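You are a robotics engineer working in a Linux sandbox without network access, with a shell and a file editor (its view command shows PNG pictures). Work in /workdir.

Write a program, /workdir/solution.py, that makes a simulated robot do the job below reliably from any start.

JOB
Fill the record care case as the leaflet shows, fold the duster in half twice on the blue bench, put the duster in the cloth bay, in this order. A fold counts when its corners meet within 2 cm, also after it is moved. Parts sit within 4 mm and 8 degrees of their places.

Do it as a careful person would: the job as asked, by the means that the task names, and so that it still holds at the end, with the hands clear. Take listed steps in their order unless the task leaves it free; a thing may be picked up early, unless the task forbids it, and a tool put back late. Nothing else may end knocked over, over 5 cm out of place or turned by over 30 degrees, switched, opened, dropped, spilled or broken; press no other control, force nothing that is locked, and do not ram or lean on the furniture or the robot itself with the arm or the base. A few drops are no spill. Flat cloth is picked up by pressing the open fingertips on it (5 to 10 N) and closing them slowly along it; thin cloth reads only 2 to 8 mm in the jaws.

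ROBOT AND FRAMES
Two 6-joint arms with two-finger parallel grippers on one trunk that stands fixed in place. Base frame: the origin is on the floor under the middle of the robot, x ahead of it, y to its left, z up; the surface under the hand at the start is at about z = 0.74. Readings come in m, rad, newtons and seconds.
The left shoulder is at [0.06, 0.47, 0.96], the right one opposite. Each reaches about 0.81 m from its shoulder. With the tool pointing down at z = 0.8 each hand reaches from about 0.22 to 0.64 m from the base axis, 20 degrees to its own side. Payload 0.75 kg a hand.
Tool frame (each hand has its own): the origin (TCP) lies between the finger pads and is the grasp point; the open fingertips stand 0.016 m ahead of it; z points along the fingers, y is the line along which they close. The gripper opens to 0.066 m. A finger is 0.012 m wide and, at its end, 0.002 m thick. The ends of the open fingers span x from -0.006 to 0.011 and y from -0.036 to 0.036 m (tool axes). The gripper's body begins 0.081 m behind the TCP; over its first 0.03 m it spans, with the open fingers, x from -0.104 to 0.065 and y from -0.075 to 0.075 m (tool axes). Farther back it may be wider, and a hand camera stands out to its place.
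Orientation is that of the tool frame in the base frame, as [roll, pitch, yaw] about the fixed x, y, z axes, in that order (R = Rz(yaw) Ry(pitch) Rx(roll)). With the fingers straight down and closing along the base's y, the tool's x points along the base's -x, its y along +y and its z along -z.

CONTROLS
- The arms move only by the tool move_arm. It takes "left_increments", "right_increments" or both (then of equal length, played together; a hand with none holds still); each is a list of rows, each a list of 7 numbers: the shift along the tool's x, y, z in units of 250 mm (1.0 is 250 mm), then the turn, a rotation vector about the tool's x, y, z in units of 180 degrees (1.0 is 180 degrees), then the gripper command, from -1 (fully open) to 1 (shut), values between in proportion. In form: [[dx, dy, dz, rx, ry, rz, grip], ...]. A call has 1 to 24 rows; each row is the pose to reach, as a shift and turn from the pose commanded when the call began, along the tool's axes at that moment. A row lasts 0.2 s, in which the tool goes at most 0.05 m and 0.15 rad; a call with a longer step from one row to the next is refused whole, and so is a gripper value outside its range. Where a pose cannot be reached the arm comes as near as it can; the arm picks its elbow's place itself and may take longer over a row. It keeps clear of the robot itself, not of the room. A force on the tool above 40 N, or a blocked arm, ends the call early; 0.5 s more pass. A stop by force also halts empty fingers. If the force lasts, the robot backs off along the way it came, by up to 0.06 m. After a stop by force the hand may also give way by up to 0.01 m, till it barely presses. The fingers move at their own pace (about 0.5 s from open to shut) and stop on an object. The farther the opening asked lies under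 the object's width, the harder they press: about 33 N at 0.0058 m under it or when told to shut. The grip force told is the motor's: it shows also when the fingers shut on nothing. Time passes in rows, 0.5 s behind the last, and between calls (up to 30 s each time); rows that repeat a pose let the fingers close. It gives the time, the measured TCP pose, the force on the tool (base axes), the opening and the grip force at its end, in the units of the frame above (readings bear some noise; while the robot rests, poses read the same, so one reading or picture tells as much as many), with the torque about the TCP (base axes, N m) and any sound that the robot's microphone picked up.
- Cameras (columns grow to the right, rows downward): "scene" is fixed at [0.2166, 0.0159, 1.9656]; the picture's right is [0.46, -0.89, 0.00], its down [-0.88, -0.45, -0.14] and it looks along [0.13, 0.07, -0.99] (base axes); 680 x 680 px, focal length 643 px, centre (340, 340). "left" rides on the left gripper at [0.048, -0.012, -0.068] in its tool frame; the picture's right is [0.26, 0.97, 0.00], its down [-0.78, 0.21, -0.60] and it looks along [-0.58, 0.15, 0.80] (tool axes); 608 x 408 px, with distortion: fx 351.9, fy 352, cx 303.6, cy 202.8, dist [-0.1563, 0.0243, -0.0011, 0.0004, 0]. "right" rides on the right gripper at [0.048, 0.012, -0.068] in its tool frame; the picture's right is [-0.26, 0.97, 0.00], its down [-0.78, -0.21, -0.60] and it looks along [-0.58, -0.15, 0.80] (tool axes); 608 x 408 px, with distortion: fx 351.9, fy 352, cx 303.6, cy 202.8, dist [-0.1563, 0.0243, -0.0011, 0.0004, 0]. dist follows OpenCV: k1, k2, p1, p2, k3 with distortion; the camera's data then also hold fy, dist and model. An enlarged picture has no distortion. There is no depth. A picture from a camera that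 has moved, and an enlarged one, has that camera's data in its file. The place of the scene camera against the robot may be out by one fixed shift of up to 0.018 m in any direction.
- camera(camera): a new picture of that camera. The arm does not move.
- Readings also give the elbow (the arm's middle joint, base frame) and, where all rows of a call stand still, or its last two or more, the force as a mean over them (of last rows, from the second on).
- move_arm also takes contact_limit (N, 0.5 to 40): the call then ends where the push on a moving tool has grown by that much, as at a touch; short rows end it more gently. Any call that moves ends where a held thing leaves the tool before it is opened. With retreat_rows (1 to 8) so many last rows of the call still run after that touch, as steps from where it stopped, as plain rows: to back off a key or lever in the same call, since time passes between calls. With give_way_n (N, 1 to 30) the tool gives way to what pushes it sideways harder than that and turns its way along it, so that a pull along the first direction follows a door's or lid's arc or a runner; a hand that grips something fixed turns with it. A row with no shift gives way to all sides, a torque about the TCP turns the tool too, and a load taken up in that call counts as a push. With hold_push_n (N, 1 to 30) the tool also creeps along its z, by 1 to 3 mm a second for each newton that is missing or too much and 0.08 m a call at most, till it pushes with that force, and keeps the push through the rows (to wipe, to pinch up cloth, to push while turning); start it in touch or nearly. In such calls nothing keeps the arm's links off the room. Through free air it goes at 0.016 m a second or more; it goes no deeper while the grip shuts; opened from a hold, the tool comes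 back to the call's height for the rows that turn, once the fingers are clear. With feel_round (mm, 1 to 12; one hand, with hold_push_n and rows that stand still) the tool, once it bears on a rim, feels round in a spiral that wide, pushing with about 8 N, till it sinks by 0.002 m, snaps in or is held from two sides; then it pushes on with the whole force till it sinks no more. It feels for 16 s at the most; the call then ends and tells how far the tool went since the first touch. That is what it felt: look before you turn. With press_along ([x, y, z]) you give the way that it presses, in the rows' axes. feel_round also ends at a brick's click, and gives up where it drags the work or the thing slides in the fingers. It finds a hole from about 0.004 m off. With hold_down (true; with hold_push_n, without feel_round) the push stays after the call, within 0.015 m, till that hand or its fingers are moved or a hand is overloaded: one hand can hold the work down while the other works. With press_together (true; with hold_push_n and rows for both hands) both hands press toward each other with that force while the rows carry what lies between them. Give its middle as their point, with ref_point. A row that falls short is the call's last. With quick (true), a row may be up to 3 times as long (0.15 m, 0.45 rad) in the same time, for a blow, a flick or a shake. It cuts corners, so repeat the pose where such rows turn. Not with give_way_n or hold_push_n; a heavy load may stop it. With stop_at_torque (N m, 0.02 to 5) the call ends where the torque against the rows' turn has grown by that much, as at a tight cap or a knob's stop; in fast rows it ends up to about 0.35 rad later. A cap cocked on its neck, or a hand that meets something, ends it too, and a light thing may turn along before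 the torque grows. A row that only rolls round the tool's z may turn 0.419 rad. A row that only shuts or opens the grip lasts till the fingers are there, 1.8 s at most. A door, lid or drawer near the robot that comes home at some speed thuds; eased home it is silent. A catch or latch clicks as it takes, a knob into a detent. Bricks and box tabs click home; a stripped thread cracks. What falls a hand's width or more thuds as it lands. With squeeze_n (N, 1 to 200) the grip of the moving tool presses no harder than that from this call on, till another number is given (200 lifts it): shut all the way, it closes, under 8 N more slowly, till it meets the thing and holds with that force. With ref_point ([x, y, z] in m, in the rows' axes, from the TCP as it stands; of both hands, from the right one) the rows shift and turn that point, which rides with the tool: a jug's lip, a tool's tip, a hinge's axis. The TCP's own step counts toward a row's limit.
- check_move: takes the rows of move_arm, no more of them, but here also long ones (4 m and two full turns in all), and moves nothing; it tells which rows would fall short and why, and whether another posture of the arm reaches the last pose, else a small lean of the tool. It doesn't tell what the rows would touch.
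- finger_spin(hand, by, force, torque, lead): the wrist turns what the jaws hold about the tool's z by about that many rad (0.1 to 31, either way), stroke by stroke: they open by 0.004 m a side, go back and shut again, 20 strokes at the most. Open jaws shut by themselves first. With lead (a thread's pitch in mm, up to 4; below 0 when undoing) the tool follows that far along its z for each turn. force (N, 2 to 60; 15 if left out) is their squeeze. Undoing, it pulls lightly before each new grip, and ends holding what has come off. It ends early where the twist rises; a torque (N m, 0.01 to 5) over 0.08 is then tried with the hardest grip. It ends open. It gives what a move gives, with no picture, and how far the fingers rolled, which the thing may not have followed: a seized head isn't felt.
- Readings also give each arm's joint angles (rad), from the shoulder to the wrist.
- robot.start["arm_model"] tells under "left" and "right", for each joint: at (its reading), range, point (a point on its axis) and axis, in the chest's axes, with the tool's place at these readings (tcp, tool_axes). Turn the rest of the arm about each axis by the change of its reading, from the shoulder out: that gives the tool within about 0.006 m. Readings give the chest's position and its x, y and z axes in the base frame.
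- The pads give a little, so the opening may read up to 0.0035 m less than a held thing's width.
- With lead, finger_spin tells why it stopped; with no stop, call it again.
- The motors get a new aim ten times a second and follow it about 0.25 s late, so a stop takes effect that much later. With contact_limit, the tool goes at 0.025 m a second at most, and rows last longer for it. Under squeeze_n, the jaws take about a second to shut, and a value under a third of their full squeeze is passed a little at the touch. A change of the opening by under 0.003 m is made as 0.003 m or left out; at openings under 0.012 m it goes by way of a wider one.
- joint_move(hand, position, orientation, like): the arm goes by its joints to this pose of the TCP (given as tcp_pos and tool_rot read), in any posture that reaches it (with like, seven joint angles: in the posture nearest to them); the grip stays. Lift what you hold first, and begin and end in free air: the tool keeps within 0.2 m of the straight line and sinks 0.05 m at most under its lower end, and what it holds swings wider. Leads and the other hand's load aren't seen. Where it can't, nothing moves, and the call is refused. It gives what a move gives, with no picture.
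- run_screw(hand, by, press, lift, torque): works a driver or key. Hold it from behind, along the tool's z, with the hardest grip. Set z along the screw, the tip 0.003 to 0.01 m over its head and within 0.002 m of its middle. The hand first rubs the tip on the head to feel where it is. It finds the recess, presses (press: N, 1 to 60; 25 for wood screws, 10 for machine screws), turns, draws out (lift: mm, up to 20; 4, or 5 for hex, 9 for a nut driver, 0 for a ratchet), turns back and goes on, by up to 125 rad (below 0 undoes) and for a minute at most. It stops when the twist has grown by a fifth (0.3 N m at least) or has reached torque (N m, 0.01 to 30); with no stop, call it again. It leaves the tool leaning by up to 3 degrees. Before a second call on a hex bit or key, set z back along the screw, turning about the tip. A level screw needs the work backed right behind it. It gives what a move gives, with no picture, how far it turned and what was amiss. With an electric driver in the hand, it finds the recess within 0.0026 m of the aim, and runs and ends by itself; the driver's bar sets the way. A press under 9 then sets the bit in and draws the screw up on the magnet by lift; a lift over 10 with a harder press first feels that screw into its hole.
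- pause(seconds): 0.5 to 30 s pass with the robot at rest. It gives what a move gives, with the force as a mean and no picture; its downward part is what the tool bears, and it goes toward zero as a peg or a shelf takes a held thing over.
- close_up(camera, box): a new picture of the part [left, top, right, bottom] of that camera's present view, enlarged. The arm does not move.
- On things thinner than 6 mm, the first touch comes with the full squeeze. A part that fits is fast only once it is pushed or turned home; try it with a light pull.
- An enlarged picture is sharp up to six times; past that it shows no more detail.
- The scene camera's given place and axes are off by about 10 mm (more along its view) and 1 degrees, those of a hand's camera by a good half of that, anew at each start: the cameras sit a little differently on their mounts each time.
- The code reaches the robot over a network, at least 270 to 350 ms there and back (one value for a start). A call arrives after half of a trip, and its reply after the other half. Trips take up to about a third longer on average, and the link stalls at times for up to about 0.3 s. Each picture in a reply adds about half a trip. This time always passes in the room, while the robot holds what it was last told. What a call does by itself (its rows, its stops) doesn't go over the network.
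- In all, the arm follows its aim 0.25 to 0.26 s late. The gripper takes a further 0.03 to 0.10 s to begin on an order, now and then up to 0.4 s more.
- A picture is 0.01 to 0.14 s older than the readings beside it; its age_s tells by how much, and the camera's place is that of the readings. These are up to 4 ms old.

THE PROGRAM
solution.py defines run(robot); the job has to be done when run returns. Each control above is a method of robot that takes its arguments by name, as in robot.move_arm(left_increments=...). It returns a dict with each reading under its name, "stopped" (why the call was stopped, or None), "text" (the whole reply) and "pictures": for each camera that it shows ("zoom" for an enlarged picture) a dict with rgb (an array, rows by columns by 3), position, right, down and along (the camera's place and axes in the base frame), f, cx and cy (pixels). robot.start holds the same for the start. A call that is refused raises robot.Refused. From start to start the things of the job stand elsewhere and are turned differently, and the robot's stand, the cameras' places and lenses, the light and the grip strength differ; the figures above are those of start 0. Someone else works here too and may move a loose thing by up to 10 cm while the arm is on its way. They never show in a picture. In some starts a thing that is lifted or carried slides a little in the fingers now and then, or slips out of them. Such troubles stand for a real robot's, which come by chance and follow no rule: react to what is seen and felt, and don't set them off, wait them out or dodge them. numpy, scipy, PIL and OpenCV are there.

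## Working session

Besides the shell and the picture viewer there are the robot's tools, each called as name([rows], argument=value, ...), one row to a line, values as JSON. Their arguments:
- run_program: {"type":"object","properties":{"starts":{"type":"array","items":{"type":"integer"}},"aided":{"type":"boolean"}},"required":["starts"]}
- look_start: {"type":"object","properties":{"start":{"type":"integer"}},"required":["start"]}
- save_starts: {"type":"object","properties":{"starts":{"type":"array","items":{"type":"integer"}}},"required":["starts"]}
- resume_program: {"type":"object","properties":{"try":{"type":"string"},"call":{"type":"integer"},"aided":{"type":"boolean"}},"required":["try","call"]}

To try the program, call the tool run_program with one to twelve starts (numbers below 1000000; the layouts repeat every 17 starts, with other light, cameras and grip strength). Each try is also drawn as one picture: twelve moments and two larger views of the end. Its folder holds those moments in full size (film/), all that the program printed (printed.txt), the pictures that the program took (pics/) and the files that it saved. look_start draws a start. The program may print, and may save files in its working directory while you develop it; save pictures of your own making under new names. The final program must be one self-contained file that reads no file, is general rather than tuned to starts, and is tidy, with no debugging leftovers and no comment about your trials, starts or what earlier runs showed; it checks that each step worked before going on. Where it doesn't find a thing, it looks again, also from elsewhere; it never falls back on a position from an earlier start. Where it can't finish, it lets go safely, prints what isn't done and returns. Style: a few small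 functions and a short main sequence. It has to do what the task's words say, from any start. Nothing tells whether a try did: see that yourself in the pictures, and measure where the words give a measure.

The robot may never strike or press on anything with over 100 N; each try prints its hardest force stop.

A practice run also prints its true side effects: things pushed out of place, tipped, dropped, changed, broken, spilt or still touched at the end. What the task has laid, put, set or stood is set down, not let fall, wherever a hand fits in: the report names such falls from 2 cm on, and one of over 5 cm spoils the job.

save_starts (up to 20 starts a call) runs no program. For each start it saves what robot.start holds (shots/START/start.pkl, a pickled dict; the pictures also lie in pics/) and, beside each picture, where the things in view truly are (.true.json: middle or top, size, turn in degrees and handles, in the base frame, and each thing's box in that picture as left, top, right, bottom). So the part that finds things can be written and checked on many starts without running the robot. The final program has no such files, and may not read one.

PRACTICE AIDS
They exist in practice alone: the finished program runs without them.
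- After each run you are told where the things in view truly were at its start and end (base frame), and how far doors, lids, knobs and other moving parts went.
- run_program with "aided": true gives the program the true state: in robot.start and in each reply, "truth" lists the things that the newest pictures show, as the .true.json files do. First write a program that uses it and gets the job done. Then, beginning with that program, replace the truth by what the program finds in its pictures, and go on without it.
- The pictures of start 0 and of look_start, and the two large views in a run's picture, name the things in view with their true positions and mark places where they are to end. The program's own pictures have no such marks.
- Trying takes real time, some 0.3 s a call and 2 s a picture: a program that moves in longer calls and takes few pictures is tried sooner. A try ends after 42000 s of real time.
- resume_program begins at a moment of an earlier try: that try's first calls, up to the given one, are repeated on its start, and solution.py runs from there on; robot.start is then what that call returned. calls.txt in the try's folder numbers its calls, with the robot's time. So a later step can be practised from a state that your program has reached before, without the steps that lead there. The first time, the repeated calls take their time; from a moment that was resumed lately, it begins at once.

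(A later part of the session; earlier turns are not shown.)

run_program(starts=[197,198,199,200,201,202,203,204,205,206,207,208])

```text
start 197: the program ran to its end; ended at 1144 s after 423 calls; force stops 0; side effects: none; picture: runs/155_start197/film.png
truly, at the start (base frame, m): wash bottle middle [0.626, -0.09, 0.788], turned -96.0 degrees; stylus fluid bottle middle [0.606, -0.249, 0.771], turned -94.0 degrees; stylus brush middle [0.486, -0.365, 0.761], turned -86.0 degrees; record weight middle [0.555, -0.09, 0.762], turned -82.0 degrees; single adapter middle [0.629, -0.157, 0.754], turned -88.0 degrees; bubble level middle [0.549, -0.235, 0.753], turned -74.0 degrees; record brush middle [0.542, 0.041, 0.755], turned -88.0 degrees; spare stylus pod middle [0.611, -0.318, 0.756], turned -96.0 degrees; duster middle [0.47, 0.271, 0.742], its own corners [[0.301, 0.39, 0.741], [0.341, 0.115, 0.741], [0.637, 0.146, 0.741], [0.594, 0.438, 0.741]], 98% lying open; blue bench top [0.625, 0.1, 0.74], turned -90.0 degrees; cloth bay top [0.4, -0.071, 0.746], turned -90.0 degrees; record care case middle [0.4, -0.155, 0.755], turned -90.0 degrees
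truly, at the end (base frame, m): wash bottle middle [0.466, -0.202, 0.794], turned -51.0 degrees; stylus fluid bottle middle [0.466, -0.257, 0.777], turned -122.0 degrees; stylus brush middle [0.465, -0.309, 0.767], turned -85.0 degrees; record weight middle [0.399, -0.204, 0.768], turned -51.0 degrees; single adapter middle [0.399, -0.264, 0.76], turned 153.0 degrees; bubble level middle [0.4, -0.313, 0.759], turned 17.0 degrees; record brush middle [0.334, -0.225, 0.761], turned -90.0 degrees; spare stylus pod middle [0.335, -0.309, 0.762], turned 0.0 degrees; duster middle [0.377, -0.06, 0.752], its own corners [[0.434, 0.015, 0.747], [0.431, 0.014, 0.751], [0.43, 0.023, 0.753], [0.431, 0.023, 0.752]], 25% lying open; blue bench top [0.625, 0.1, 0.74], turned -90.0 degrees; cloth bay top [0.4, -0.071, 0.746], turned -90.0 degrees

start 198: the program ran to its end; ended at 1088 s after 443 calls; force stops 0; side effects: none; picture: runs/155_start198/film.png
truly, at the start (base frame, m): wash bottle middle [0.615, -0.135, 0.788], turned -82.0 degrees; stylus fluid bottle middle [0.616, -0.207, 0.771], turned -72.0 degrees; stylus brush middle [0.572, -0.339, 0.761], turned -104.0 degrees; record weight middle [0.55, -0.083, 0.762], turned -79.0 degrees; single adapter middle [0.558, -0.165, 0.754], turned -93.0 degrees; bubble level middle [0.545, -0.278, 0.753], turned -67.0 degrees; record brush middle [0.564, 0.022, 0.755], turned -92.0 degrees; spare stylus pod middle [0.611, -0.286, 0.756], turned -49.0 degrees; duster middle [0.47, 0.271, 0.742], its own corners [[0.301, 0.39, 0.741], [0.341, 0.115, 0.741], [0.637, 0.146, 0.741], [0.594, 0.438, 0.741]], 98% lying open; blue bench top [0.625, 0.1, 0.74], turned -90.0 degrees; cloth bay top [0.4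, -0.071, 0.746], turned -90.0 degrees; record care case middle [0.4, -0.155, 0.755], turned -90.0 degrees
truly, at the end (base frame, m): wash bottle middle [0.465, -0.2, 0.794], turned -117.0 degrees; stylus fluid bottle middle [0.466, -0.257, 0.777], turned -117.0 degrees; stylus brush middle [0.466, -0.31, 0.767], turned -29.0 degrees; record weight middle [0.399, -0.205, 0.768], turned -34.0 degrees; single adapter middle [0.4, -0.264, 0.76], turned -48.0 degrees; bubble level middle [0.399, -0.314, 0.759], turned 7.0 degrees; record brush middle [0.333, -0.226, 0.761], turned -90.0 degrees; spare stylus pod middle [0.333, -0.309, 0.762], turned 0.0 degrees; duster middle [0.407, -0.074, 0.748], its own corners [[0.484, -0.011, 0.747], [0.481, -0.009, 0.75], [0.481, -0.007, 0.748], [0.479, -0.007, 0.747]], 26% lying open; blue bench top [0.625, 0.1, 0.74], turned -90.0 degrees; cloth bay top [0.4, -0.071, 0.746], turned -90.0 degrees

start 199: the program ran to its end; ended at 1198 s after 448 calls; force stops 0; side effects: none; picture: runs/155_start199/film.png
truly, at the start (base frame, m): wash bottle middle [0.63, -0.158, 0.788], turned -56.0 degrees; stylus fluid bottle middle [0.603, -0.238, 0.771], turned -107.0 degrees; stylus brush middle [0.643, -0.224, 0.761], turned -90.0 degrees; record weight middle [0.63, -0.063, 0.762], turned -98.0 degrees; single adapter middle [0.547, -0.183, 0.754], turned -65.0 degrees; bubble level middle [0.534, -0.263, 0.753], turned -95.0 degrees; record brush middle [0.571, 0.073, 0.755], turned -97.0 degrees; spare stylus pod middle [0.634, -0.311, 0.756], turned -86.0 degrees; duster middle [0.47, 0.271, 0.742], its own corners [[0.301, 0.39, 0.741], [0.341, 0.115, 0.741], [0.637, 0.146, 0.741], [0.594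, 0.438, 0.741]], 98% lying open; blue bench top [0.625, 0.1, 0.74], turned -90.0 degrees; cloth bay top [0.4, -0.071, 0.746], turned -90.0 degrees; record care case middle [0.4, -0.155, 0.755], turned -90.0 degrees
truly, at the end (base frame, m): wash bottle middle [0.466, -0.201, 0.794], turned -10.0 degrees; stylus fluid bottle middle [0.467, -0.256, 0.777], turned -137.0 degrees; stylus brush middle [0.467, -0.309, 0.767], turned -29.0 degrees; record weight middle [0.401, -0.204, 0.768], turned -53.0 degrees; single adapter middle [0.401, -0.264, 0.76], turned 10.0 degrees; bubble level middle [0.4, -0.313, 0.759], turned -5.0 degrees; record brush middle [0.334, -0.224, 0.761], turned -90.0 degrees; spare stylus pod middle [0.335, -0.31, 0.762], turned 0.0 degrees; duster middle [0.404, -0.069, 0.748], its own corners [[0.478, -0.001, 0.747], [0.477, -0.002, 0.75], [0.478, 0.0, 0.748], [0.477, 0.0, 0.747]], 25% lying open; blue bench top [0.625, 0.1, 0.74], turned -90.0 degrees; cloth bay top [0.4, -0.071, 0.746], turned -90.0 degrees

start 200: the program ran to its end; ended at 1049 s after 420 calls; force stops 0; side effects: none; picture: runs/155_start200/film.png
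truly, at the start (base frame, m): wash bottle middle [0.638, -0.093, 0.788], turned -111.0 degrees; stylus fluid bottle middle [0.619, -0.221, 0.771], turned -73.0 degrees; stylus brush middle [0.531, -0.366, 0.761], turned -85.0 degrees; record weight middle [0.562, -0.07, 0.762], turned -89.0 degrees; single adapter middle [0.554, -0.191, 0.754], turned -86.0 degrees; bubble level middle [0.539, -0.275, 0.753], turned -87.0 degrees; record brush middle [0.565, 0.021, 0.755], turned -96.0 degrees; spare stylus pod middle [0.663, -0.292, 0.756], turned -109.0 degrees; duster middle [0.47, 0.271, 0.742], its own corners [[0.301, 0.39, 0.741], [0.341, 0.115, 0.741], [0.637, 0.146, 0.741], [0.594, 0.439, 0.741]], 98% lying open; blue bench top [0.625, 0.1, 0.74], turned -90.0 degrees; cloth bay top [0.4, -0.071, 0.746], turned -90.0 degrees; record care case middle [0.4, -0.155, 0.755], turned -90.0 degrees
truly, at the end (base frame, m): wash bottle middle [0.469, -0.2, 0.794], turned -32.0 degrees; stylus fluid bottle middle [0.469, -0.256, 0.777], turned -115.0 degrees; stylus brush middle [0.468, -0.308, 0.767], turned 51.0 degrees; record weight middle [0.402, -0.203, 0.768], turned -58.0 degrees; single adapter middle [0.403, -0.263, 0.76], turned 26.0 degrees; bubble level middle [0.403, -0.312, 0.759], turned 7.0 degrees; record brush middle [0.337, -0.224, 0.761], turned -90.0 degrees; spare stylus pod middle [0.336, -0.309, 0.762], turned -180.0 degrees; duster middle [0.404, -0.07, 0.748], its own corners [[0.479, -0.002, 0.747], [0.476, -0.002, 0.749], [0.477, -0.001, 0.748], [0.478, -0.002, 0.747]], 26% lying open; blue bench top [0.625, 0.1, 0.74], turned -90.0 degrees; cloth bay top [0.402, -0.071, 0.746], turned -90.0 degrees

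start 201: the program ran to its end; ended at 1034 s after 419 calls; force stops 0; side effects: none; picture: runs/155_start201/film.png
truly, at the start (base frame, m): wash bottle middle [0.625, -0.059, 0.788], turned -72.0 degrees; stylus fluid bottle middle [0.605, -0.256, 0.771], turned -117.0 degrees; stylus brush middle [0.532, -0.353, 0.761], turned -94.0 degrees; record weight middle [0.547, -0.085, 0.762], turned -90.0 degrees; single adapter middle [0.579, -0.169, 0.754], turned -84.0 degrees; bubble level middle [0.556, -0.246, 0.753], turned -100.0 degrees; record brush middle [0.548, 0.013, 0.755], turned -105.0 degrees; spare stylus pod middle [0.615, -0.315, 0.756], turned -105.0 degrees; duster middle [0.47, 0.271, 0.742], its own corners [[0.301, 0.39, 0.741], [0.341, 0.115, 0.741], [0.637, 0.146, 0.741], [0.594, 0.438, 0.741]], 98% lying open; blue bench top [0.625, 0.1, 0.74], turned -90.0 degrees; cloth bay top [0.4, -0.071, 0.746], turned -90.0 degrees; record care case middle [0.4, -0.155, 0.755], turned -90.0 degrees
truly, at the end (base frame, m): wash bottle middle [0.466, -0.201, 0.794], turned 33.0 degrees; stylus fluid bottle middle [0.467, -0.257, 0.777], turned -147.0 degrees; stylus brush middle [0.467, -0.309, 0.767], turned 26.0 degrees; record weight middle [0.401, -0.204, 0.768], turned -45.0 degrees; single adapter middle [0.401, -0.265, 0.76], turned -24.0 degrees; bubble level middle [0.401, -0.312, 0.759], turned 6.0 degrees; record brush middle [0.335, -0.225, 0.761], turned 90.0 degrees; spare stylus pod middle [0.334, -0.309, 0.762], turned -89.0 degrees; duster middle [0.401, -0.076, 0.751], its own corners [[0.478, -0.012, 0.747], [0.467, -0.006, 0.75], [0.468, -0.005, 0.748], [0.469, -0.006, 0.747]], 26% lying open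; blue bench top [0.625, 0.1, 0.74], turned -90.0 degrees; cloth bay top [0.4, -0.071, 0.746], turned -90.0 degrees

start 202: the program ran to its end; ended at 1098 s after 454 calls; force stops 0; side effects: none; picture: runs/155_start202/film.png
truly, at the start (base frame, m): wash bottle middle [0.535, -0.074, 0.788], turned -87.0 degrees; stylus fluid bottle middle [0.601, -0.242, 0.771], turned -55.0 degrees; stylus brush middle [0.53, -0.347, 0.761], turned -104.0 degrees; record weight middle [0.599, -0.072, 0.762], turned -87.0 degrees; single adapter middle [0.55, -0.168, 0.754], turned -98.0 degrees; bubble level middle [0.639, -0.189, 0.753], turned -92.0 degrees; record brush middle [0.595, 0.032, 0.755], turned -62.0 degrees; spare stylus pod middle [0.613, -0.309, 0.756], turned -64.0 degrees; duster middle [0.47, 0.271, 0.742], its own corners [[0.301, 0.39, 0.741], [0.341, 0.115, 0.741], [0.637, 0.146, 0.741], [0.594, 0.438, 0.741]], 98% lying open; blue bench top [0.625, 0.1, 0.74], turned -90.0 degrees; cloth bay top [0.4, -0.071, 0.746], turned -90.0 degrees; record care case middle [0.4, -0.155, 0.755], turned -90.0 degrees
truly, at the end (base frame, m): wash bottle middle [0.466, -0.201, 0.794], turned -102.0 degrees; stylus fluid bottle middle [0.467, -0.257, 0.777], turned -84.0 degrees; stylus brush middle [0.466, -0.309, 0.767], turned 1.0 degrees; record weight middle [0.4, -0.204, 0.768], turned -57.0 degrees; single adapter middle [0.4, -0.265, 0.76], turned -11.0 degrees; bubble level middle [0.399, -0.313, 0.759], turned 132.0 degrees; record brush middle [0.334, -0.224, 0.761], turned -90.0 degrees; spare stylus pod middle [0.334, -0.309, 0.762], turned 0.0 degrees; duster middle [0.405, -0.073, 0.748], its own corners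 [[0.482, -0.007, 0.747], [0.479, -0.007, 0.75], [0.481, -0.006, 0.748], [0.481, -0.007, 0.747]], 26% lying open; blue bench top [0.625, 0.1, 0.74], turned -90.0 degrees; cloth bay top [0.4, -0.071, 0.746], turned -90.0 degrees

start 203: the program ran to its end; ended at 1016 s after 407 calls; force stops 0; side effects: none; picture: runs/155_start203/film.png
truly, at the start (base frame, m): wash bottle middle [0.649, -0.145, 0.788], turned -81.0 degrees; stylus fluid bottle middle [0.598, -0.219, 0.771], turned -103.0 degrees; stylus brush middle [0.595, -0.339, 0.761], turned -55.0 degrees; record weight middle [0.63, -0.061, 0.762], turned -107.0 degrees; single adapter middle [0.55, -0.142, 0.754], turned -84.0 degrees; bubble level middle [0.562, -0.269, 0.753], turned -77.0 degrees; record brush middle [0.574, 0.05, 0.755], turned -65.0 degrees; spare stylus pod middle [0.635, -0.287, 0.756], turned -115.0 degrees; duster middle [0.47, 0.271, 0.742], its own corners [[0.301, 0.39, 0.741], [0.341, 0.115, 0.741], [0.637, 0.146, 0.741], [0.594, 0.438, 0.741]], 98% lying open; blue bench top [0.625, 0.1, 0.74], turned -90.0 degrees; cloth bay top [0.4, -0.071, 0.746], turned -90.0 degrees; record care case middle [0.4, -0.155, 0.755], turned -90.0 degrees
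truly, at the end (base frame, m): wash bottle middle [0.466, -0.201, 0.794], turned -23.0 degrees; stylus fluid bottle middle [0.466, -0.257, 0.777], turned -118.0 degrees; stylus brush middle [0.467, -0.309, 0.767], turned 29.0 degrees; record weight middle [0.4, -0.205, 0.768], turned -61.0 degrees; single adapter middle [0.4, -0.265, 0.76], turned -24.0 degrees; bubble level middle [0.401, -0.313, 0.759], turned -10.0 degrees; record brush middle [0.335, -0.224, 0.761], turned -90.0 degrees; spare stylus pod middle [0.333, -0.31, 0.762], turned 90.0 degrees; duster middle [0.391, -0.061, 0.751], its own corners [[0.458, 0.011, 0.747], [0.451, 0.012, 0.75], [0.451, 0.015, 0.749], [0.46, 0.013, 0.748]], 26% lying open; blue bench top [0.625, 0.1, 0.74], turned -90.0 degrees; cloth bay top [0.4, -0.071, 0.746], turned -90.0 degrees

start 204: the program ran to its end; ended at 3309 s after 1264 calls; force stops 2, the hardest at 42 N; side effects: none; picture: runs/155_start204/film.png
truly, at the start (base frame, m): wash bottle middle [0.678, -0.133, 0.788], turned -106.0 degrees; stylus fluid bottle middle [0.601, -0.178, 0.771], turned -86.0 degrees; stylus brush middle [0.559, -0.227, 0.761], turned -109.0 degrees; record weight middle [0.553, -0.098, 0.762], turned -86.0 degrees; single adapter middle [0.544, -0.159, 0.754], turned -90.0 degrees; bubble level middle [0.65, -0.189, 0.753], turned -57.0 degrees; record brush middle [0.554, 0.023, 0.755], turned -112.0 degrees; spare stylus pod middle [0.63, -0.328, 0.756], turned -48.0 degrees; duster middle [0.47, 0.271, 0.742], its own corners [[0.301, 0.39, 0.741], [0.341, 0.115, 0.741], [0.637, 0.146, 0.741], [0.594, 0.438, 0.741]], 98% lying open; blue bench top [0.625, 0.1, 0.74], turned -90.0 degrees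; cloth bay top [0.4, -0.071, 0.746], turned -90.0 degrees; record care case middle [0.4, -0.155, 0.755], turned -90.0 degrees
truly, at the end (base frame, m): wash bottle middle [0.678, -0.133, 0.788], turned -106.0 degrees; stylus fluid bottle middle [0.487, -0.247, 0.777], turned -169.0 degrees; stylus brush middle [0.449, -0.408, 0.761], turned -4.0 degrees; record weight middle [0.418, -0.195, 0.768], turned -68.0 degrees; single adapter middle [0.421, -0.255, 0.76], turned 111.0 degrees; bubble level middle [0.422, -0.306, 0.759], turned -152.0 degrees; record brush middle [0.354, -0.218, 0.761], turned -88.0 degrees; spare stylus pod middle [0.356, -0.302, 0.767], turned -178.0 degrees; duster middle [0.47, 0.271, 0.742], its own corners [[0.301, 0.39, 0.741], [0.341, 0.115, 0.741], [0.637, 0.146, 0.741], [0.594, 0.438, 0.741]], 98% lying open; blue bench top [0.625, 0.1, 0.74], turned -90.0 degrees; cloth bay top [0.415, -0.063, 0.746], turned -88.0 degrees
Stopped: the stylus brush is not in its pocket. Not done: fill the case; fold the duster twice; put the duster in its bay.

start 205: the program ran to its end; ended at 1087 s after 438 calls; force stops 0; side effects: none; picture: runs/155_start205/film.png
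truly, at the start (base frame, m): wash bottle middle [0.651, -0.145, 0.788], turned -109.0 degrees; stylus fluid bottle middle [0.596, -0.24, 0.771], turned -86.0 degrees; stylus brush middle [0.539, -0.373, 0.761], turned -102.0 degrees; record weight middle [0.619, -0.073, 0.762], turned -94.0 degrees; single adapter middle [0.542, -0.129, 0.754], turned -108.0 degrees; bubble level middle [0.643, -0.209, 0.753], turned -93.0 degrees; record brush middle [0.581, 0.018, 0.755], turned -45.0 degrees; spare stylus pod middle [0.547, -0.258, 0.756], turned -78.0 degrees; duster middle [0.47, 0.271, 0.742], its own corners [[0.301, 0.39, 0.741], [0.341, 0.115, 0.741], [0.637, 0.146, 0.741], [0.594, 0.438, 0.741]], 98% lying open; blue bench top [0.625, 0.1, 0.74], turned -90.0 degrees; cloth bay top [0.4, -0.071, 0.746], turned -90.0 degrees; record care case middle [0.4, -0.155, 0.755], turned -90.0 degrees
truly, at the end (base frame, m): wash bottle middle [0.467, -0.203, 0.794], turned -154.0 degrees; stylus fluid bottle middle [0.469, -0.258, 0.777], turned -101.0 degrees; stylus brush middle [0.469, -0.309, 0.767], turned 19.0 degrees; record weight middle [0.403, -0.205, 0.768], turned -109.0 degrees; single adapter middle [0.401, -0.265, 0.76], turned -46.0 degrees; bubble level middle [0.402, -0.314, 0.759], turned 146.0 degrees; record brush middle [0.336, -0.227, 0.761], turned -90.0 degrees; spare stylus pod middle [0.337, -0.311, 0.762], turned 0.0 degrees; duster middle [0.412, -0.086, 0.749], its own corners [[0.497, -0.034, 0.747], [0.492, -0.031, 0.75], [0.493, -0.027, 0.748], [0.494, -0.028, 0.747]], 26% lying open; blue bench top [0.625, 0.1, 0.74], turned -90.0 degrees; cloth bay top [0.401, -0.072, 0.746], turned -90.0 degrees

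start 206: the program ran to its end; ended at 1156 s after 463 calls; force stops 0; side effects: none; picture: runs/155_start206/film.png
truly, at the start (base frame, m): wash bottle middle [0.595, -0.103, 0.788], turned -98.0 degrees; stylus fluid bottle middle [0.651, -0.128, 0.771], turned -69.0 degrees; stylus brush middle [0.581, -0.349, 0.761], turned -61.0 degrees; record weight middle [0.64, -0.028, 0.762], turned -97.0 degrees; single adapter middle [0.561, -0.18, 0.754], turned -74.0 degrees; bubble level middle [0.638, -0.187, 0.753], turned -108.0 degrees; record brush middle [0.568, 0.007, 0.755], turned -88.0 degrees; spare stylus pod middle [0.586, -0.261, 0.756], turned -70.0 degrees; duster middle [0.47, 0.271, 0.742], its own corners [[0.301, 0.39, 0.741], [0.341, 0.115, 0.741], [0.637, 0.146, 0.741], [0.594, 0.438, 0.741]], 98% lying open; blue bench top [0.625, 0.1, 0.74], turned -90.0 degrees; cloth bay top [0.4, -0.071, 0.746], turned -90.0 degrees; record care case middle [0.4, -0.155, 0.755], turned -90.0 degrees
truly, at the end (base frame, m): wash bottle middle [0.465, -0.201, 0.794], turned -97.0 degrees; stylus fluid bottle middle [0.466, -0.256, 0.777], turned -129.0 degrees; stylus brush middle [0.465, -0.309, 0.767], turned 61.0 degrees; record weight middle [0.401, -0.204, 0.768], turned -85.0 degrees; single adapter middle [0.401, -0.265, 0.76], turned -14.0 degrees; bubble level middle [0.4, -0.312, 0.759], turned 132.0 degrees; record brush middle [0.334, -0.225, 0.761], turned -90.0 degrees; spare stylus pod middle [0.335, -0.309, 0.762], turned 0.0 degrees; duster middle [0.385, -0.066, 0.748], its own corners [[0.455, 0.005, 0.747], [0.45, 0.008, 0.749], [0.451, 0.009, 0.748], [0.452, 0.009, 0.747]], 26% lying open; blue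 bench top [0.625, 0.1, 0.74], turned -90.0 degrees; cloth bay top [0.4, -0.071, 0.746], turned -90.0 degrees

start 207: the program ran to its end; ended at 1002 s after 395 calls; force stops 0; side effects: none; picture: runs/155_start207/film.png
truly, at the start (base frame, m): wash bottle middle [0.613, -0.144, 0.788], turned -91.0 degrees; stylus fluid bottle middle [0.612, -0.245, 0.771], turned -79.0 degrees; stylus brush middle [0.549, -0.333, 0.761], turned -105.0 degrees; record weight middle [0.571, -0.071, 0.762], turned -89.0 degrees; single adapter middle [0.557, -0.194, 0.754], turned -79.0 degrees; bubble level middle [0.56, -0.271, 0.753], turned -114.0 degrees; record brush middle [0.599, 0.037, 0.755], turned -92.0 degrees; spare stylus pod middle [0.618, -0.326, 0.756], turned -89.0 degrees; duster middle [0.47, 0.271, 0.742], its own corners [[0.301, 0.39, 0.741], [0.341, 0.115, 0.741], [0.637, 0.146, 0.741], [0.594, 0.438, 0.741]], 98% lying open; blue bench top [0.625, 0.1, 0.74], turned -90.0 degrees; cloth bay top [0.4, -0.071, 0.746], turned -90.0 degrees; record care case middle [0.4, -0.155, 0.755], turned -90.0 degrees
truly, at the end (base frame, m): wash bottle middle [0.466, -0.201, 0.794], turned -45.0 degrees; stylus fluid bottle middle [0.465, -0.257, 0.777], turned -78.0 degrees; stylus brush middle [0.465, -0.309, 0.767], turned -14.0 degrees; record weight middle [0.4, -0.204, 0.768], turned -43.0 degrees; single adapter middle [0.4, -0.264, 0.76], turned 12.0 degrees; bubble level middle [0.401, -0.313, 0.759], turned -24.0 degrees; record brush middle [0.334, -0.225, 0.761], turned 90.0 degrees; spare stylus pod middle [0.333, -0.308, 0.762], turned 90.0 degrees; duster middle [0.384, -0.06, 0.752], its own corners [[0.446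, 0.014, 0.747], [0.437, 0.011, 0.75], [0.443, 0.018, 0.749], [0.447, 0.018, 0.748]], 26% lying open; blue bench top [0.625, 0.1, 0.74], turned -90.0 degrees; cloth bay top [0.4, -0.071, 0.746], turned -90.0 degrees

start 208: the program ran to its end; ended at 1050 s after 418 calls; force stops 0; side effects: none; picture: runs/155_start208/film.png
truly, at the start (base frame, m): wash bottle middle [0.652, -0.155, 0.788], turned -71.0 degrees; stylus fluid bottle middle [0.707, -0.162, 0.771], turned -68.0 degrees; stylus brush middle [0.587, -0.321, 0.761], turned -76.0 degrees; record weight middle [0.635, -0.061, 0.762], turned -55.0 degrees; single adapter middle [0.554, -0.172, 0.754], turned -95.0 degrees; bubble level middle [0.549, -0.273, 0.753], turned -105.0 degrees; record brush middle [0.542, -0.004, 0.755], turned -98.0 degrees; spare stylus pod middle [0.631, -0.255, 0.756], turned -56.0 degrees; duster middle [0.47, 0.271, 0.742], its own corners [[0.301, 0.39, 0.741], [0.341, 0.115, 0.741], [0.637, 0.146, 0.741], [0.594, 0.439, 0.741]], 98% lying open; blue bench top [0.625, 0.1, 0.74], turned -90.0 degrees; cloth bay top [0.4, -0.071, 0.746], turned -90.0 degrees; record care case middle [0.4, -0.155, 0.755], turned -90.0 degrees
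truly, at the end (base frame, m): wash bottle middle [0.466, -0.201, 0.794], turned 4.0 degrees; stylus fluid bottle middle [0.467, -0.257, 0.777], turned -8.0 degrees; stylus brush middle [0.467, -0.309, 0.767], turned 44.0 degrees; record weight middle [0.401, -0.204, 0.768], turned -24.0 degrees; single adapter middle [0.401, -0.263, 0.76], turned -19.0 degrees; bubble level middle [0.401, -0.313, 0.759], turned -45.0 degrees; record brush middle [0.335, -0.224, 0.761], turned -90.0 degrees; spare stylus pod middle [0.334, -0.308, 0.762], turned -180.0 degrees; duster middle [0.333, 0.121, 0.749], its own corners [[0.274, 0.221, 0.741], [0.273, 0.217, 0.741], [0.215, 0.001, 0.743], [0.368, 0.141, 0.741]], 34% lying open; blue bench top [0.625, 0.1, 0.74], turned -90.0 degrees; cloth bay top [0.4, -0.071, 0.746], turned -90.0 degrees
Stopped: the duster's outline was not found. Not done: fold the duster twice; put the duster in its bay.
```

```bash
cd /workdir
cp solution.py bak/solution_155.py; ls runs/155_start204 runs/155_start204/pics | head -20
```

```text
runs/155_start204:
calls.txt
film
film.png
pics
printed.txt
solution.py

runs/155_start204/pics:
000_left.json
000_left.png
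000_right.json
000_right.png
000_scene.json
000_scene.png
008_scene.json
008_scene.png
009_zoom.json
009_zoom.png
013_left.json
```

```bash
cd /workdir; cat src/25_parts.py src/35_scene.py
```

```text
# ---------------------------------------------------------------- the parts

PAINTS = {  # against the bench, in logarithms: red over green, blue over green, brightness
    "green": (-0.44, -0.75, -0.5), "lime": (0.06, -1.09, 0.3), "steel": (0.01, 0.0, -0.35), "bevel": (0.15, -0.15, 0.2),
    "satin": (0.15, -0.15, 0.46), "black": (0.16, -0.15, -0.75), "gold": (0.41, -1.2, -0.3), "bronze": (0.24, -0.8, -0.7),
    "white": (0.16, -0.19, 0.25), "red": (1.08, -0.2, -0.26), "velvet": (0.5, -0.13, -0.67), "wood": (0.47, -0.37, -0.42),
    "amber": (0.55, -0.45, -0.69), "yellow": (0.31, -0.89, -0.3), "orange": (0.76, -0.74, -0.43), "blue": (-0.31, 0.22, -0.17),
    "paper": (0.2, -0.27, 0.6),
}


class Part:
    """A rectangle of half size core, grown by a radius that changes with height.

    The profile runs from the foot to the top as (radius, height, paint up to there), in mm like core.
    The fingers hold it between the two heights of band; load is its weight in newtons.
    """

    def __init__(self, name, core, band, profile, load=0.3):
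        self.name, self.core, self.band, self.load = name, np.array(core) / 1000, np.array(band) / 1000, load
        steps = np.array([(0, 0)] + [p[:2] for p in profile]) / 1000
        self.radii, self.heights = steps[:, 0], steps[:, 1] + 1e-7 * np.arange(len(steps))
        self.height, self.round = self.heights[-1], not self.core.any()
        self.long = core[0] > core[1]
        self.middle = np.array([0, 0, self.height / 2])
        self.symmetry = 24 if self.round else 4 if core[0] == core[1] else 2
        self.width = 2 * (self.core[1] + self.radius(self.band[1] - 0.003))
        self.size = np.hypot(*self.core) + self.radii.max()
        rings, paints = [steps[0]], []
        for start, end, (_, _, paint) in zip(steps, steps[1:], profile):
            count = int(np.linalg.norm(end - start) / 0.003) + 1
            rings += list(np.linspace(start, end, count + 1)[1:])
            paints += [paint] * count
        turns = (np.arange(48 if self.round else 16) + 0.5) * np.pi / (24 if self.round else 8)
        slants = np.c_[np.cos(turns), np.sin(turns)]
        sides, across = outline(self.core, 0, 0.003)
        points, normals = np.vstack([sides, np.sign(slants) * self.core]), np.vstack([across, slants])
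        order = np.argsort(np.arctan2(*(points + 0.001 * normals).T[::-1]))
        points, normals = points[order], normals[order]
        self.mesh = np.array([lift(points + r * (normals if r >= 0 else points / self.core[1]), z) for r, z in rings])
        self.paints = np.array(paints)

    def sunk(self):
        """What shows of it in its pocket."""
        shown, first = copy(self), np.argmax(self.mesh[:, 0, 2] >= DEPTH)
        shown.mesh, shown.paints = self.mesh[first:], self.paints[first:]
        return shown

    def radius(self, z):
        return np.interp(z, self.heights, self.radii)

    def distance(self, points):
        """About how far points lie outside of it."""
        z = points[..., 2]
        radius = self.radius(np.clip(z, 0.001, self.height - 0.001))
        return np.maximum(outside(self.core, radius, points), np.maximum(-z, z - self.height))

    def unhidden(self, points, eye):
        rays = points[:, None] + unit(eye - points)[:, None] * np.geomspace(0.0012, 0.08, 14)[:, None]
        inside = (outside(self.core, self.radius(rays[..., 2]), rays) < -0.0003) & (rays[..., 2] < self.height - 0.0003)
        return ~(inside & (rays[..., 2] > 0)).any(1)

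    def faces(self, eye):
        """For each face of the mesh, the area that it shows to the eye; below zero where it faces away."""
        beside = np.roll(self.mesh, -1, 1)
        normals = np.cross(beside[1:] - self.mesh[:-1], self.mesh[1:] - beside[:-1]) / 2
        return (unit(eye - self.mesh[:-1]) * normals).sum(-1)

    def edges(self, eye):
        """Its outline and the borders between its paints, as far as the eye sees them."""
        mesh, front = self.mesh, self.faces(eye) > -1e-10
        level = (front[1:] != front[:-1]) | (front[1:] & (self.paints[1:] != self.paints[:-1])[:, None])
        upright = front != np.roll(front, 1, 1)
        start = np.vstack([mesh[1:-1][level], mesh[:-1][upright]])
        end = np.vstack([np.roll(mesh, -1, 1)[1:-1][level], mesh[1:][upright]])
        seen = self.unhidden((start + end) / 2, eye) & (np.linalg.norm(end - start, axis=1) > 0.0005)
        return (start + end)[seen] / 2, unit(end - start)[seen]

    def spots(self, eye, count):
        """Points spread evenly over what the eye sees of it, and their paints."""
        middles = ((self.mesh[:-1] + np.roll(self.mesh, -1, 1)[1:]) / 2).reshape(-1, 3)
        area = np.cumsum(np.maximum(self.faces(eye).ravel(), 0) * self.unhidden(middles, eye))
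        chosen = np.searchsorted(area, (np.arange(count) + 0.5) / count * area[-1])
        return middles[chosen], self.paints[chosen // self.mesh.shape[1]]

    def halo(self, eye):
        """Points that the eye sees just beside it."""
        turns, points = np.linspace(0, 2 * np.pi, 16, endpoint=False), self.mesh.reshape(-1, 3)
        aside = np.c_[np.cos(turns), np.sin(turns)] @ np.linalg.svd([eye - self.middle])[2][1:]
        return points[(points @ aside.T).argmax(0)] + 0.004 * aside

    def stances(self, upright):
        """The ways it can stand, or else lie or lean, on a level surface, with its middle over the origin."""
        tips = [(0, 0, 0)] if upright else [(tip, 0, 0) for tip in (np.pi / 2, 0.55, 1.1, 2, np.pi)] + [(0, 0.4, 0)] * self.long
        for tip in tips:
            T = pose(turn=tip) @ pose(-self.middle)
            T = raised(T, -apply(T, self.mesh)[..., 2].min())
            span = 2 * np.pi if abs(T[2, 2]) < 0.99 else 2 * np.pi / self.symmetry
            yield from (flat(0, 0, 0, yaw) @ T for yaw in np.arange(0, span, np.pi / 12))


PARTS = [  # in the order of the leaflet
    Part("bubble level", (0, 0), (13, 25), [
        (14, 0, "green"), (14, 25, "green"), (13, 26, "green"), (11, 26.1, "green"), (0, 26.2, "lime")]),
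    Part("single adapter", (0, 0), (10.5, 20), [
        (19, 0, "steel"), (19, 20.3, "steel"), (11, 27.6, "bevel"), (3.6, 27.6, "satin"), (0, 27.6, "black")]),
    Part("record weight", (0, 0), (29, 44), [
        (24.9, 0, "bronze"), (24.9, 20.4, "bronze"), (23.6, 21.6, "gold"), (11, 24.2, "gold"), (11, 35.3, "gold"),
        (13.2, 35.3, "gold"), (14, 36.1, "gold"), (14, 42.8, "gold"), (12.8, 44, "gold"), (0, 44, "gold")], load=4.6),
    Part("spare stylus pod", (13.5, 13.5), (13, 30), [
        (0.7, 0, "white"), (1.5, 0.8, "white"), (1.5, 19.8, "white"), (1.2, 20.6, "red"), (1.2, 30.9, "red"),
        (0.3, 31.8, "red"), (-13, 31.8, "red")]),
    Part("record brush", (42, 12), (13, 26), [
        (3.4, 0, "velvet"), (4.2, 0.8, "velvet"), (4.2, 5.5, "velvet"), (3, 7.5, "velvet"), (4, 10.3, "wood"),
        (4, 25.6, "wood"), (2.9, 28.5, "wood"), (0, 29.6, "wood"), (-11.5, 29.6, "wood")]),
    Part("stylus fluid bottle", (0, 0), (18, 36), [
        (12, 0, "amber"), (12, 15.4, "amber"), (12, 34, "yellow"), (12, 36.1, "amber"), (7.9, 44.8, "amber"),
        (7.9, 61.1, "black"), (7.1, 61.9, "black"), (0, 61.9, "black")]),
    Part("stylus brush", (0, 0), (13, 30), [
        (9, 0, "orange"), (9, 29.6, "orange"), (6, 35.6, "orange"), (5, 35.6, "orange"), (5, 41.7, "black"),
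        (4.3, 42.4, "black"), (0, 42.4, "black")]),
    Part("wash bottle", (0, 0), (42, 65), [
        (17, 0, "blue"), (17, 18.7, "blue"), (17, 55.7, "white"), (17, 65.3, "blue"), (9.5, 74.5, "blue"),
        (8.5, 79.4, "blue"), (9.6, 79.4, "white"), (9.6, 94.8, "white"), (8.6, 95.8, "white"), (0, 95.8, "white")]),
]


def resemblance(view, part, T, shifts=np.zeros((1, 3))):
    """How well the view shows the part's paints, and others beside them, for each shift of T."""
    eye = apply(inv(T), view.T[:3, 3])
    spots, paints = part.spots(eye, 80)
    pixels = view.project(apply(T, np.vstack([spots, part.halo(eye)])) + shifts[:, None])
    tints, seen = view.tints(pixels), view.shows(pixels)
    own = likeness(tints[:, :80], np.array([PAINTS[paint] for paint in paints])) * seen[:, :80]
    beside = np.max([likeness(tints[:, 80:], PAINTS[paint]) for paint in set(part.paints) - {"steel", "black"}], axis=0)
    return own.sum(1) / np.maximum(seen[:, :80].sum(1), 40) - 0.5 * beside.mean(1)


def likeness(tints, paint):
    spread = (0.1, 0.18, 0.45) + np.abs(paint) * (0.14, 0.14, 0)
    return 1 / (1 + (((tints - paint) / spread) ** 2).sum(-1) ** 2)


def support(case, point):
    """Height of what a part would stand on at this point."""
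    local = apply(inv(case), point)
    if outside(CASE, 0, local) > 0:
        return BENCH
    return BENCH + (FLOOR if max(within(shape, local) for shape in (BAY, *POCKETS.values())) > 0 else FOAM)


def search_part(view, part, case, free, upright):
    """Poses at which the view resembles the part, on the free bench or in the case, the best first."""
    cell, found = 0.004, []
    xs, ys = case[0, 3] + np.arange(-0.25, 0.5, cell), case[1, 3] + np.arange(-0.5, 0.6, cell)
    points = lift(grid(xs, ys), BENCH + part.height / 2)
    pixels = view.project(points).reshape(len(xs), len(ys), 2)
    tints = view.tints(pixels)
    paint = np.max([likeness(tints, PAINTS[paint]) for paint in set(part.paints) - {"steel", "black", "white"}], axis=0)
    paint, blur = paint * view.shows(pixels), part.width / cell / 3
    peaks = (cv2.GaussianBlur(paint, (0, 0), blur) - cv2.GaussianBlur(paint, (0, 0), 3 * blur)).ravel() * free(points)
    shifts = lift(grid(*[np.arange(-1, 1.01, 0.125) * (0.012 + part.height / 4)] * 2), 0)
    for _ in range(8 if upright else 4):
        point = points[peaks.argmax()]
        peaks[np.linalg.norm(points - point, axis=1) < 0.03] = -1
        for stance in part.stances(upright):
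            T = flat(point[0], point[1], support(case, point)) @ stance
            scores = resemblance(view, part, T, shifts) * free(point + shifts)
            found.append((scores.max(), pose(shifts[scores.argmax()]) @ T))
    return [T for score, T in sorted(found, key=lambda pair: -pair[0])[:6] if score > 0.25]


def fit_part(view, part, T, shift, tilt=1e-5, rise=1e-5, further=()):
    """Refine a part's pose, known to within shift, tilt and rise, in this and further views; also gives how sure that is."""
    span = shift * view.focal[0] / np.linalg.norm(apply(T, part.middle) - view.T[:3, 3])
    spread = np.array([shift, shift, rise, tilt, tilt, 0.2])
    level = pose(apply(T, part.middle))
    posed = inv(level) @ T

    def edges(eye):
        points, tangents = part.edges(apply(inv(posed), eye))
        return apply(posed, points), tangents @ posed[:3, :3].T

    if part.round and abs(T[2, 2]) > 0.7:
        spread[5] = 1e-5
    level, share, _ = align([view, *further], edges, level, spread, np.geomspace(np.clip(1.5 * span, 4, 40), 2, 7))
    return level @ posed, share + np.mean([resemblance(each, part, level @ posed) for each in (view, *further)])


# ---------------------------------------------------------------- what stands where

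SURE, LIKELY = 1.1, 0.85  # least match for a part to count as seen: anywhere, and where it is expected
UPRIGHT = np.cos(np.radians(8))


def hide(view, points, hidden=1):
    """Mark what lies in and just round these points' outline as not seen, or as seen."""
    pixels = np.clip(view.project(points.reshape(-1, 3)), -3000, 3000).astype(np.int32)
    hull = cv2.convexHull(pixels)
    cv2.fillConvexPoly(view.hidden, hull, hidden)
    cv2.polylines(view.hidden, [hull], True, hidden, 5 if hidden else 13)


def without(view, places):
    """A copy of the view in which these parts are blanked out."""
    other = copy(view)
    other.hidden = view.hidden.copy()
    for part, T in places.items():
        hide(other, apply(T, part.mesh))
    return other


def shows_bench(view, points):
    """Whether the view shows the bare bench at a table of points."""
    pixels = view.project(points)
    return (np.abs(view.tints(pixels)) < (0.08, 0.08, 0.4)).all(-1) & view.shows(pixels)


def blue_map(view, xs, ys):
    return shows_bench(view, lift(grid(xs, ys), BENCH).reshape(len(xs), len(ys), 3)).astype(np.uint8)


def bench_edge(view, case):
    """How far ahead of the robot the bench begins."""
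    xs = np.arange(0.1, 0.5, 0.002)
    blue = cv2.morphologyEx(blue_map(view, xs, case[1, 3] + np.arange(-0.2, 0.7, 0.004)), cv2.MORPH_OPEN, np.ones((7, 5)))
    return np.quantile(xs[blue.argmax(0)][blue.any(0)], 0.7)


class Scene:
    """The case, the parts and the leaflet, as the fixed camera shows them once it is levelled on the case."""

    def __init__(self, robot):
        self.robot, self.places = robot, {}
        self.failed = []  # grasps that have come to nothing
        self.whole = self.latest = View(robot.camera(camera="scene")["pictures"]["scene"])
        guess = match_case(self.whole, (0.45, -0.1), 0.45, np.radians(np.arange(-180, 180, 4)))
        view = self.zoom(guess[:3, 3], 0.23)
        seen, share, _ = fit_case(view, guess, sigma=(0.02, 0.02, 0.02, 0.02, 0.02, 0.1))
        if share < 0.6:
            raise Unfinished("the case was not found")
        self.case = flat(seen[0, 3], seen[1, 3], BENCH, heading(seen))
        self.whole.T = self.case @ inv(seen) @ view.T
        self.edge = bench_edge(self.whole, self.case)

    def zoom(self, point, half):
        """An enlarged picture of what lies within half of a point."""
        size = np.array(self.whole.rgb.shape[1::-1])
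        reach = min(half * self.whole.focal[0] / np.linalg.norm(point - self.whole.T[:3, 3]), size.min() / 2 - 2)
        middle = np.clip(self.whole.project(np.asarray(point)), reach, size - reach)
        box = np.r_[middle - reach, middle + reach].round().astype(int).tolist()
        view = View(self.robot.close_up(camera="scene", box=box)["pictures"]["zoom"])
        view.T = self.whole.T
        return view

    def pocket(self, part):
        return self.case @ flat(*POCKETS[part.name][0], FLOOR, np.pi / 2)

    def seated(self, part):
        if part not in self.places:
            return False
        off = inv(self.pocket(part)) @ self.places[part]
        return np.linalg.norm(off[:3, 3]) < 0.0035 and off[2, 2] > UPRIGHT and (part.round or np.cos(part.symmetry * heading(off)) > 0.85)

    def astray(self, part):
        """Whether it has toppled, or rests on the foam or on a wall of the case."""
        T = inv(self.case) @ self.places[part]
        free = max(outside(CASE, 0, T[:3, 3]), within(BAY, T[:3, 3])) > part.width / 2 - 0.003
        return not self.seated(part) and not (free and T[2, 2] > UPRIGHT)

    def find_case(self, view):
        """Follow the case if it has been moved, with the parts in it."""
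        planar, before = (0.01, 0.01, 1e-5, 1e-5, 1e-5, 0.05), self.case
        case, share, _ = fit_case(without(view, self.places), before, planar, (6, 4, 2.5, 1.5))
        if share < 0.6:
            guess = match_case(view, before[:2, 3], 0.16, heading(before) + np.radians(np.arange(-60, 61, 3)))
            case, share, _ = fit_case(view, guess, planar)
        if share < 0.4:
            raise Unfinished("the case was not found")
        self.case = case
        for part, T in self.places.items():
            if support(before, T[:3, 3]) > BENCH:
                self.places[part] = case @ inv(before) @ T

    def find_leaflet(self, view):
        """The outline of the leaflet on the bench: the largest patch of paper beyond the case."""
        cell, self.leaflet = 0.004, None
        xs, ys = np.arange(0.3, 1.0, cell), self.case[1, 3] + np.arange(-0.6, 0.6, cell)
        points = lift(grid(xs, ys), BENCH)
        pixels = view.project(points).reshape(len(xs), len(ys), 2)
        tints = view.tints(pixels)
        paper = (tints[..., 2] > 0.25) & (np.abs(tints[..., :2] - (0.2, -0.25)) < (0.1, 0.15)).all(-1) & view.shows(pixels)
        paper &= (outside(CASE, 0.04, apply(inv(self.case), points)) > 0).reshape(paper.shape)
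        paper = cv2.morphologyEx(paper.astype(np.uint8), cv2.MORPH_CLOSE, np.ones((3, 3)))
        cv2.drawContours(paper, cv2.findContours(paper, cv2.RETR_EXTERNAL, cv2.CHAIN_APPROX_NONE)[0], -1, 1, -1)
        paper = cv2.morphologyEx(paper, cv2.MORPH_OPEN, cv2.getStructuringElement(cv2.MORPH_ELLIPSE, (13, 13)))
        patches = cv2.findContours(paper, cv2.RETR_EXTERNAL, cv2.CHAIN_APPROX_NONE)[0]
        if patches:
            self.leaflet = ConvexHull(max(patches, key=cv2.contourArea)[:, 0, ::-1] * cell + (xs[0], ys[0])).equations

    def find_bare(self, view):
        """Spots with nothing but blue bench round them."""
        cell = 0.004
        xs, ys = np.arange(0.2, 0.75, cell), self.case[1, 3] + np.arange(-0.5, 0.5, cell)
        blue = cv2.erode(blue_map(view, xs, ys), np.ones((21, 21)), borderValue=0)
        self.bare = lift(grid(xs[::6], ys[::6]), BENCH)[blue[::6, ::6].ravel() > 0]

    def off_leaflet(self, points):
        return np.ones(len(points)) if self.leaflet is None else (lift(points[:, :2], 1) @ self.leaflet.T).max(1)

    def unblocked(self, view, part, T):
        """The view without the other parts that stand nearer to its camera than this one does at T."""
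        def far(place):
            return np.linalg.norm((place - view.T)[:2, 3])

        return without(view, {other: place for other, place in self.places.items() if other is not part and far(place) < far(T)})

    def find_part(self, view, part):
        """Its pose, looked for where it was, then upright elsewhere, then toppled; None if it is not seen."""
        others = {other: T for other, T in self.places.items() if other is not part}

        def free(points):
            gaps = [np.linalg.norm(points[:, :2] - apply(T, other.middle)[:2], axis=1) - 0.015 for other, T in others.items()]
            return np.min(gaps + [self.off_leaflet(points)], axis=0) > 0

        def fit(T, tilt=1e-5):
            sunk = T[2, 2] > 0.9 and within(TRAY, apply(inv(self.case), T[:3, 3])) > 0 and T[2, 3] < BENCH + FOAM - 0.003
            return fit_part(self.unblocked(view, part, T), part.sunk() if sunk else part, T, 0.001 if sunk else 0.006, tilt)

        if self.seated(part) and fit(self.places[part])[1] > LIKELY:
            return self.places[part]
        fits = [fit(self.places[part])] if part in self.places else []
        for upright, tilt in ((True, 1e-5), (False, 0.15)):
            if not any(match > SURE for _, match in fits):
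                fits += [fit(T, tilt) for T in search_part(view, part, self.case, free, upright)]
        T, match = max(fits, key=lambda pair: pair[1], default=(None, 0))
        expected = part in self.places and np.linalg.norm((T - self.places[part])[:3, 3]) < 0.008
        return T if match > (LIKELY if expected else SURE) else None

    def find_parts(self, view, parts):
        """Note where these parts are; gives those that the view does not show."""
        missing = []
        for part in parts:
            T = self.find_part(view, part)
            if T is None:
                missing.append(part)
            else:
                self.places[part] = T
        return missing

    def clearance(self, points, ignore=()):
        """The least distance from these points to the case's walls, the leaflet and the parts."""
        local = apply(inv(self.case), points)
        walls = np.max([outside(CASE, 0, local), within(TRAY, local), within(BAY, local), local[:, 2] - RIM], axis=0)
        gaps = [walls.min(), (self.off_leaflet(points) + 0.3 * local[:, 2]).min() - 0.008]
        return min(gaps + [part.distance(apply(inv(T), points)).min() for part, T in self.places.items() if part not in ignore])
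```

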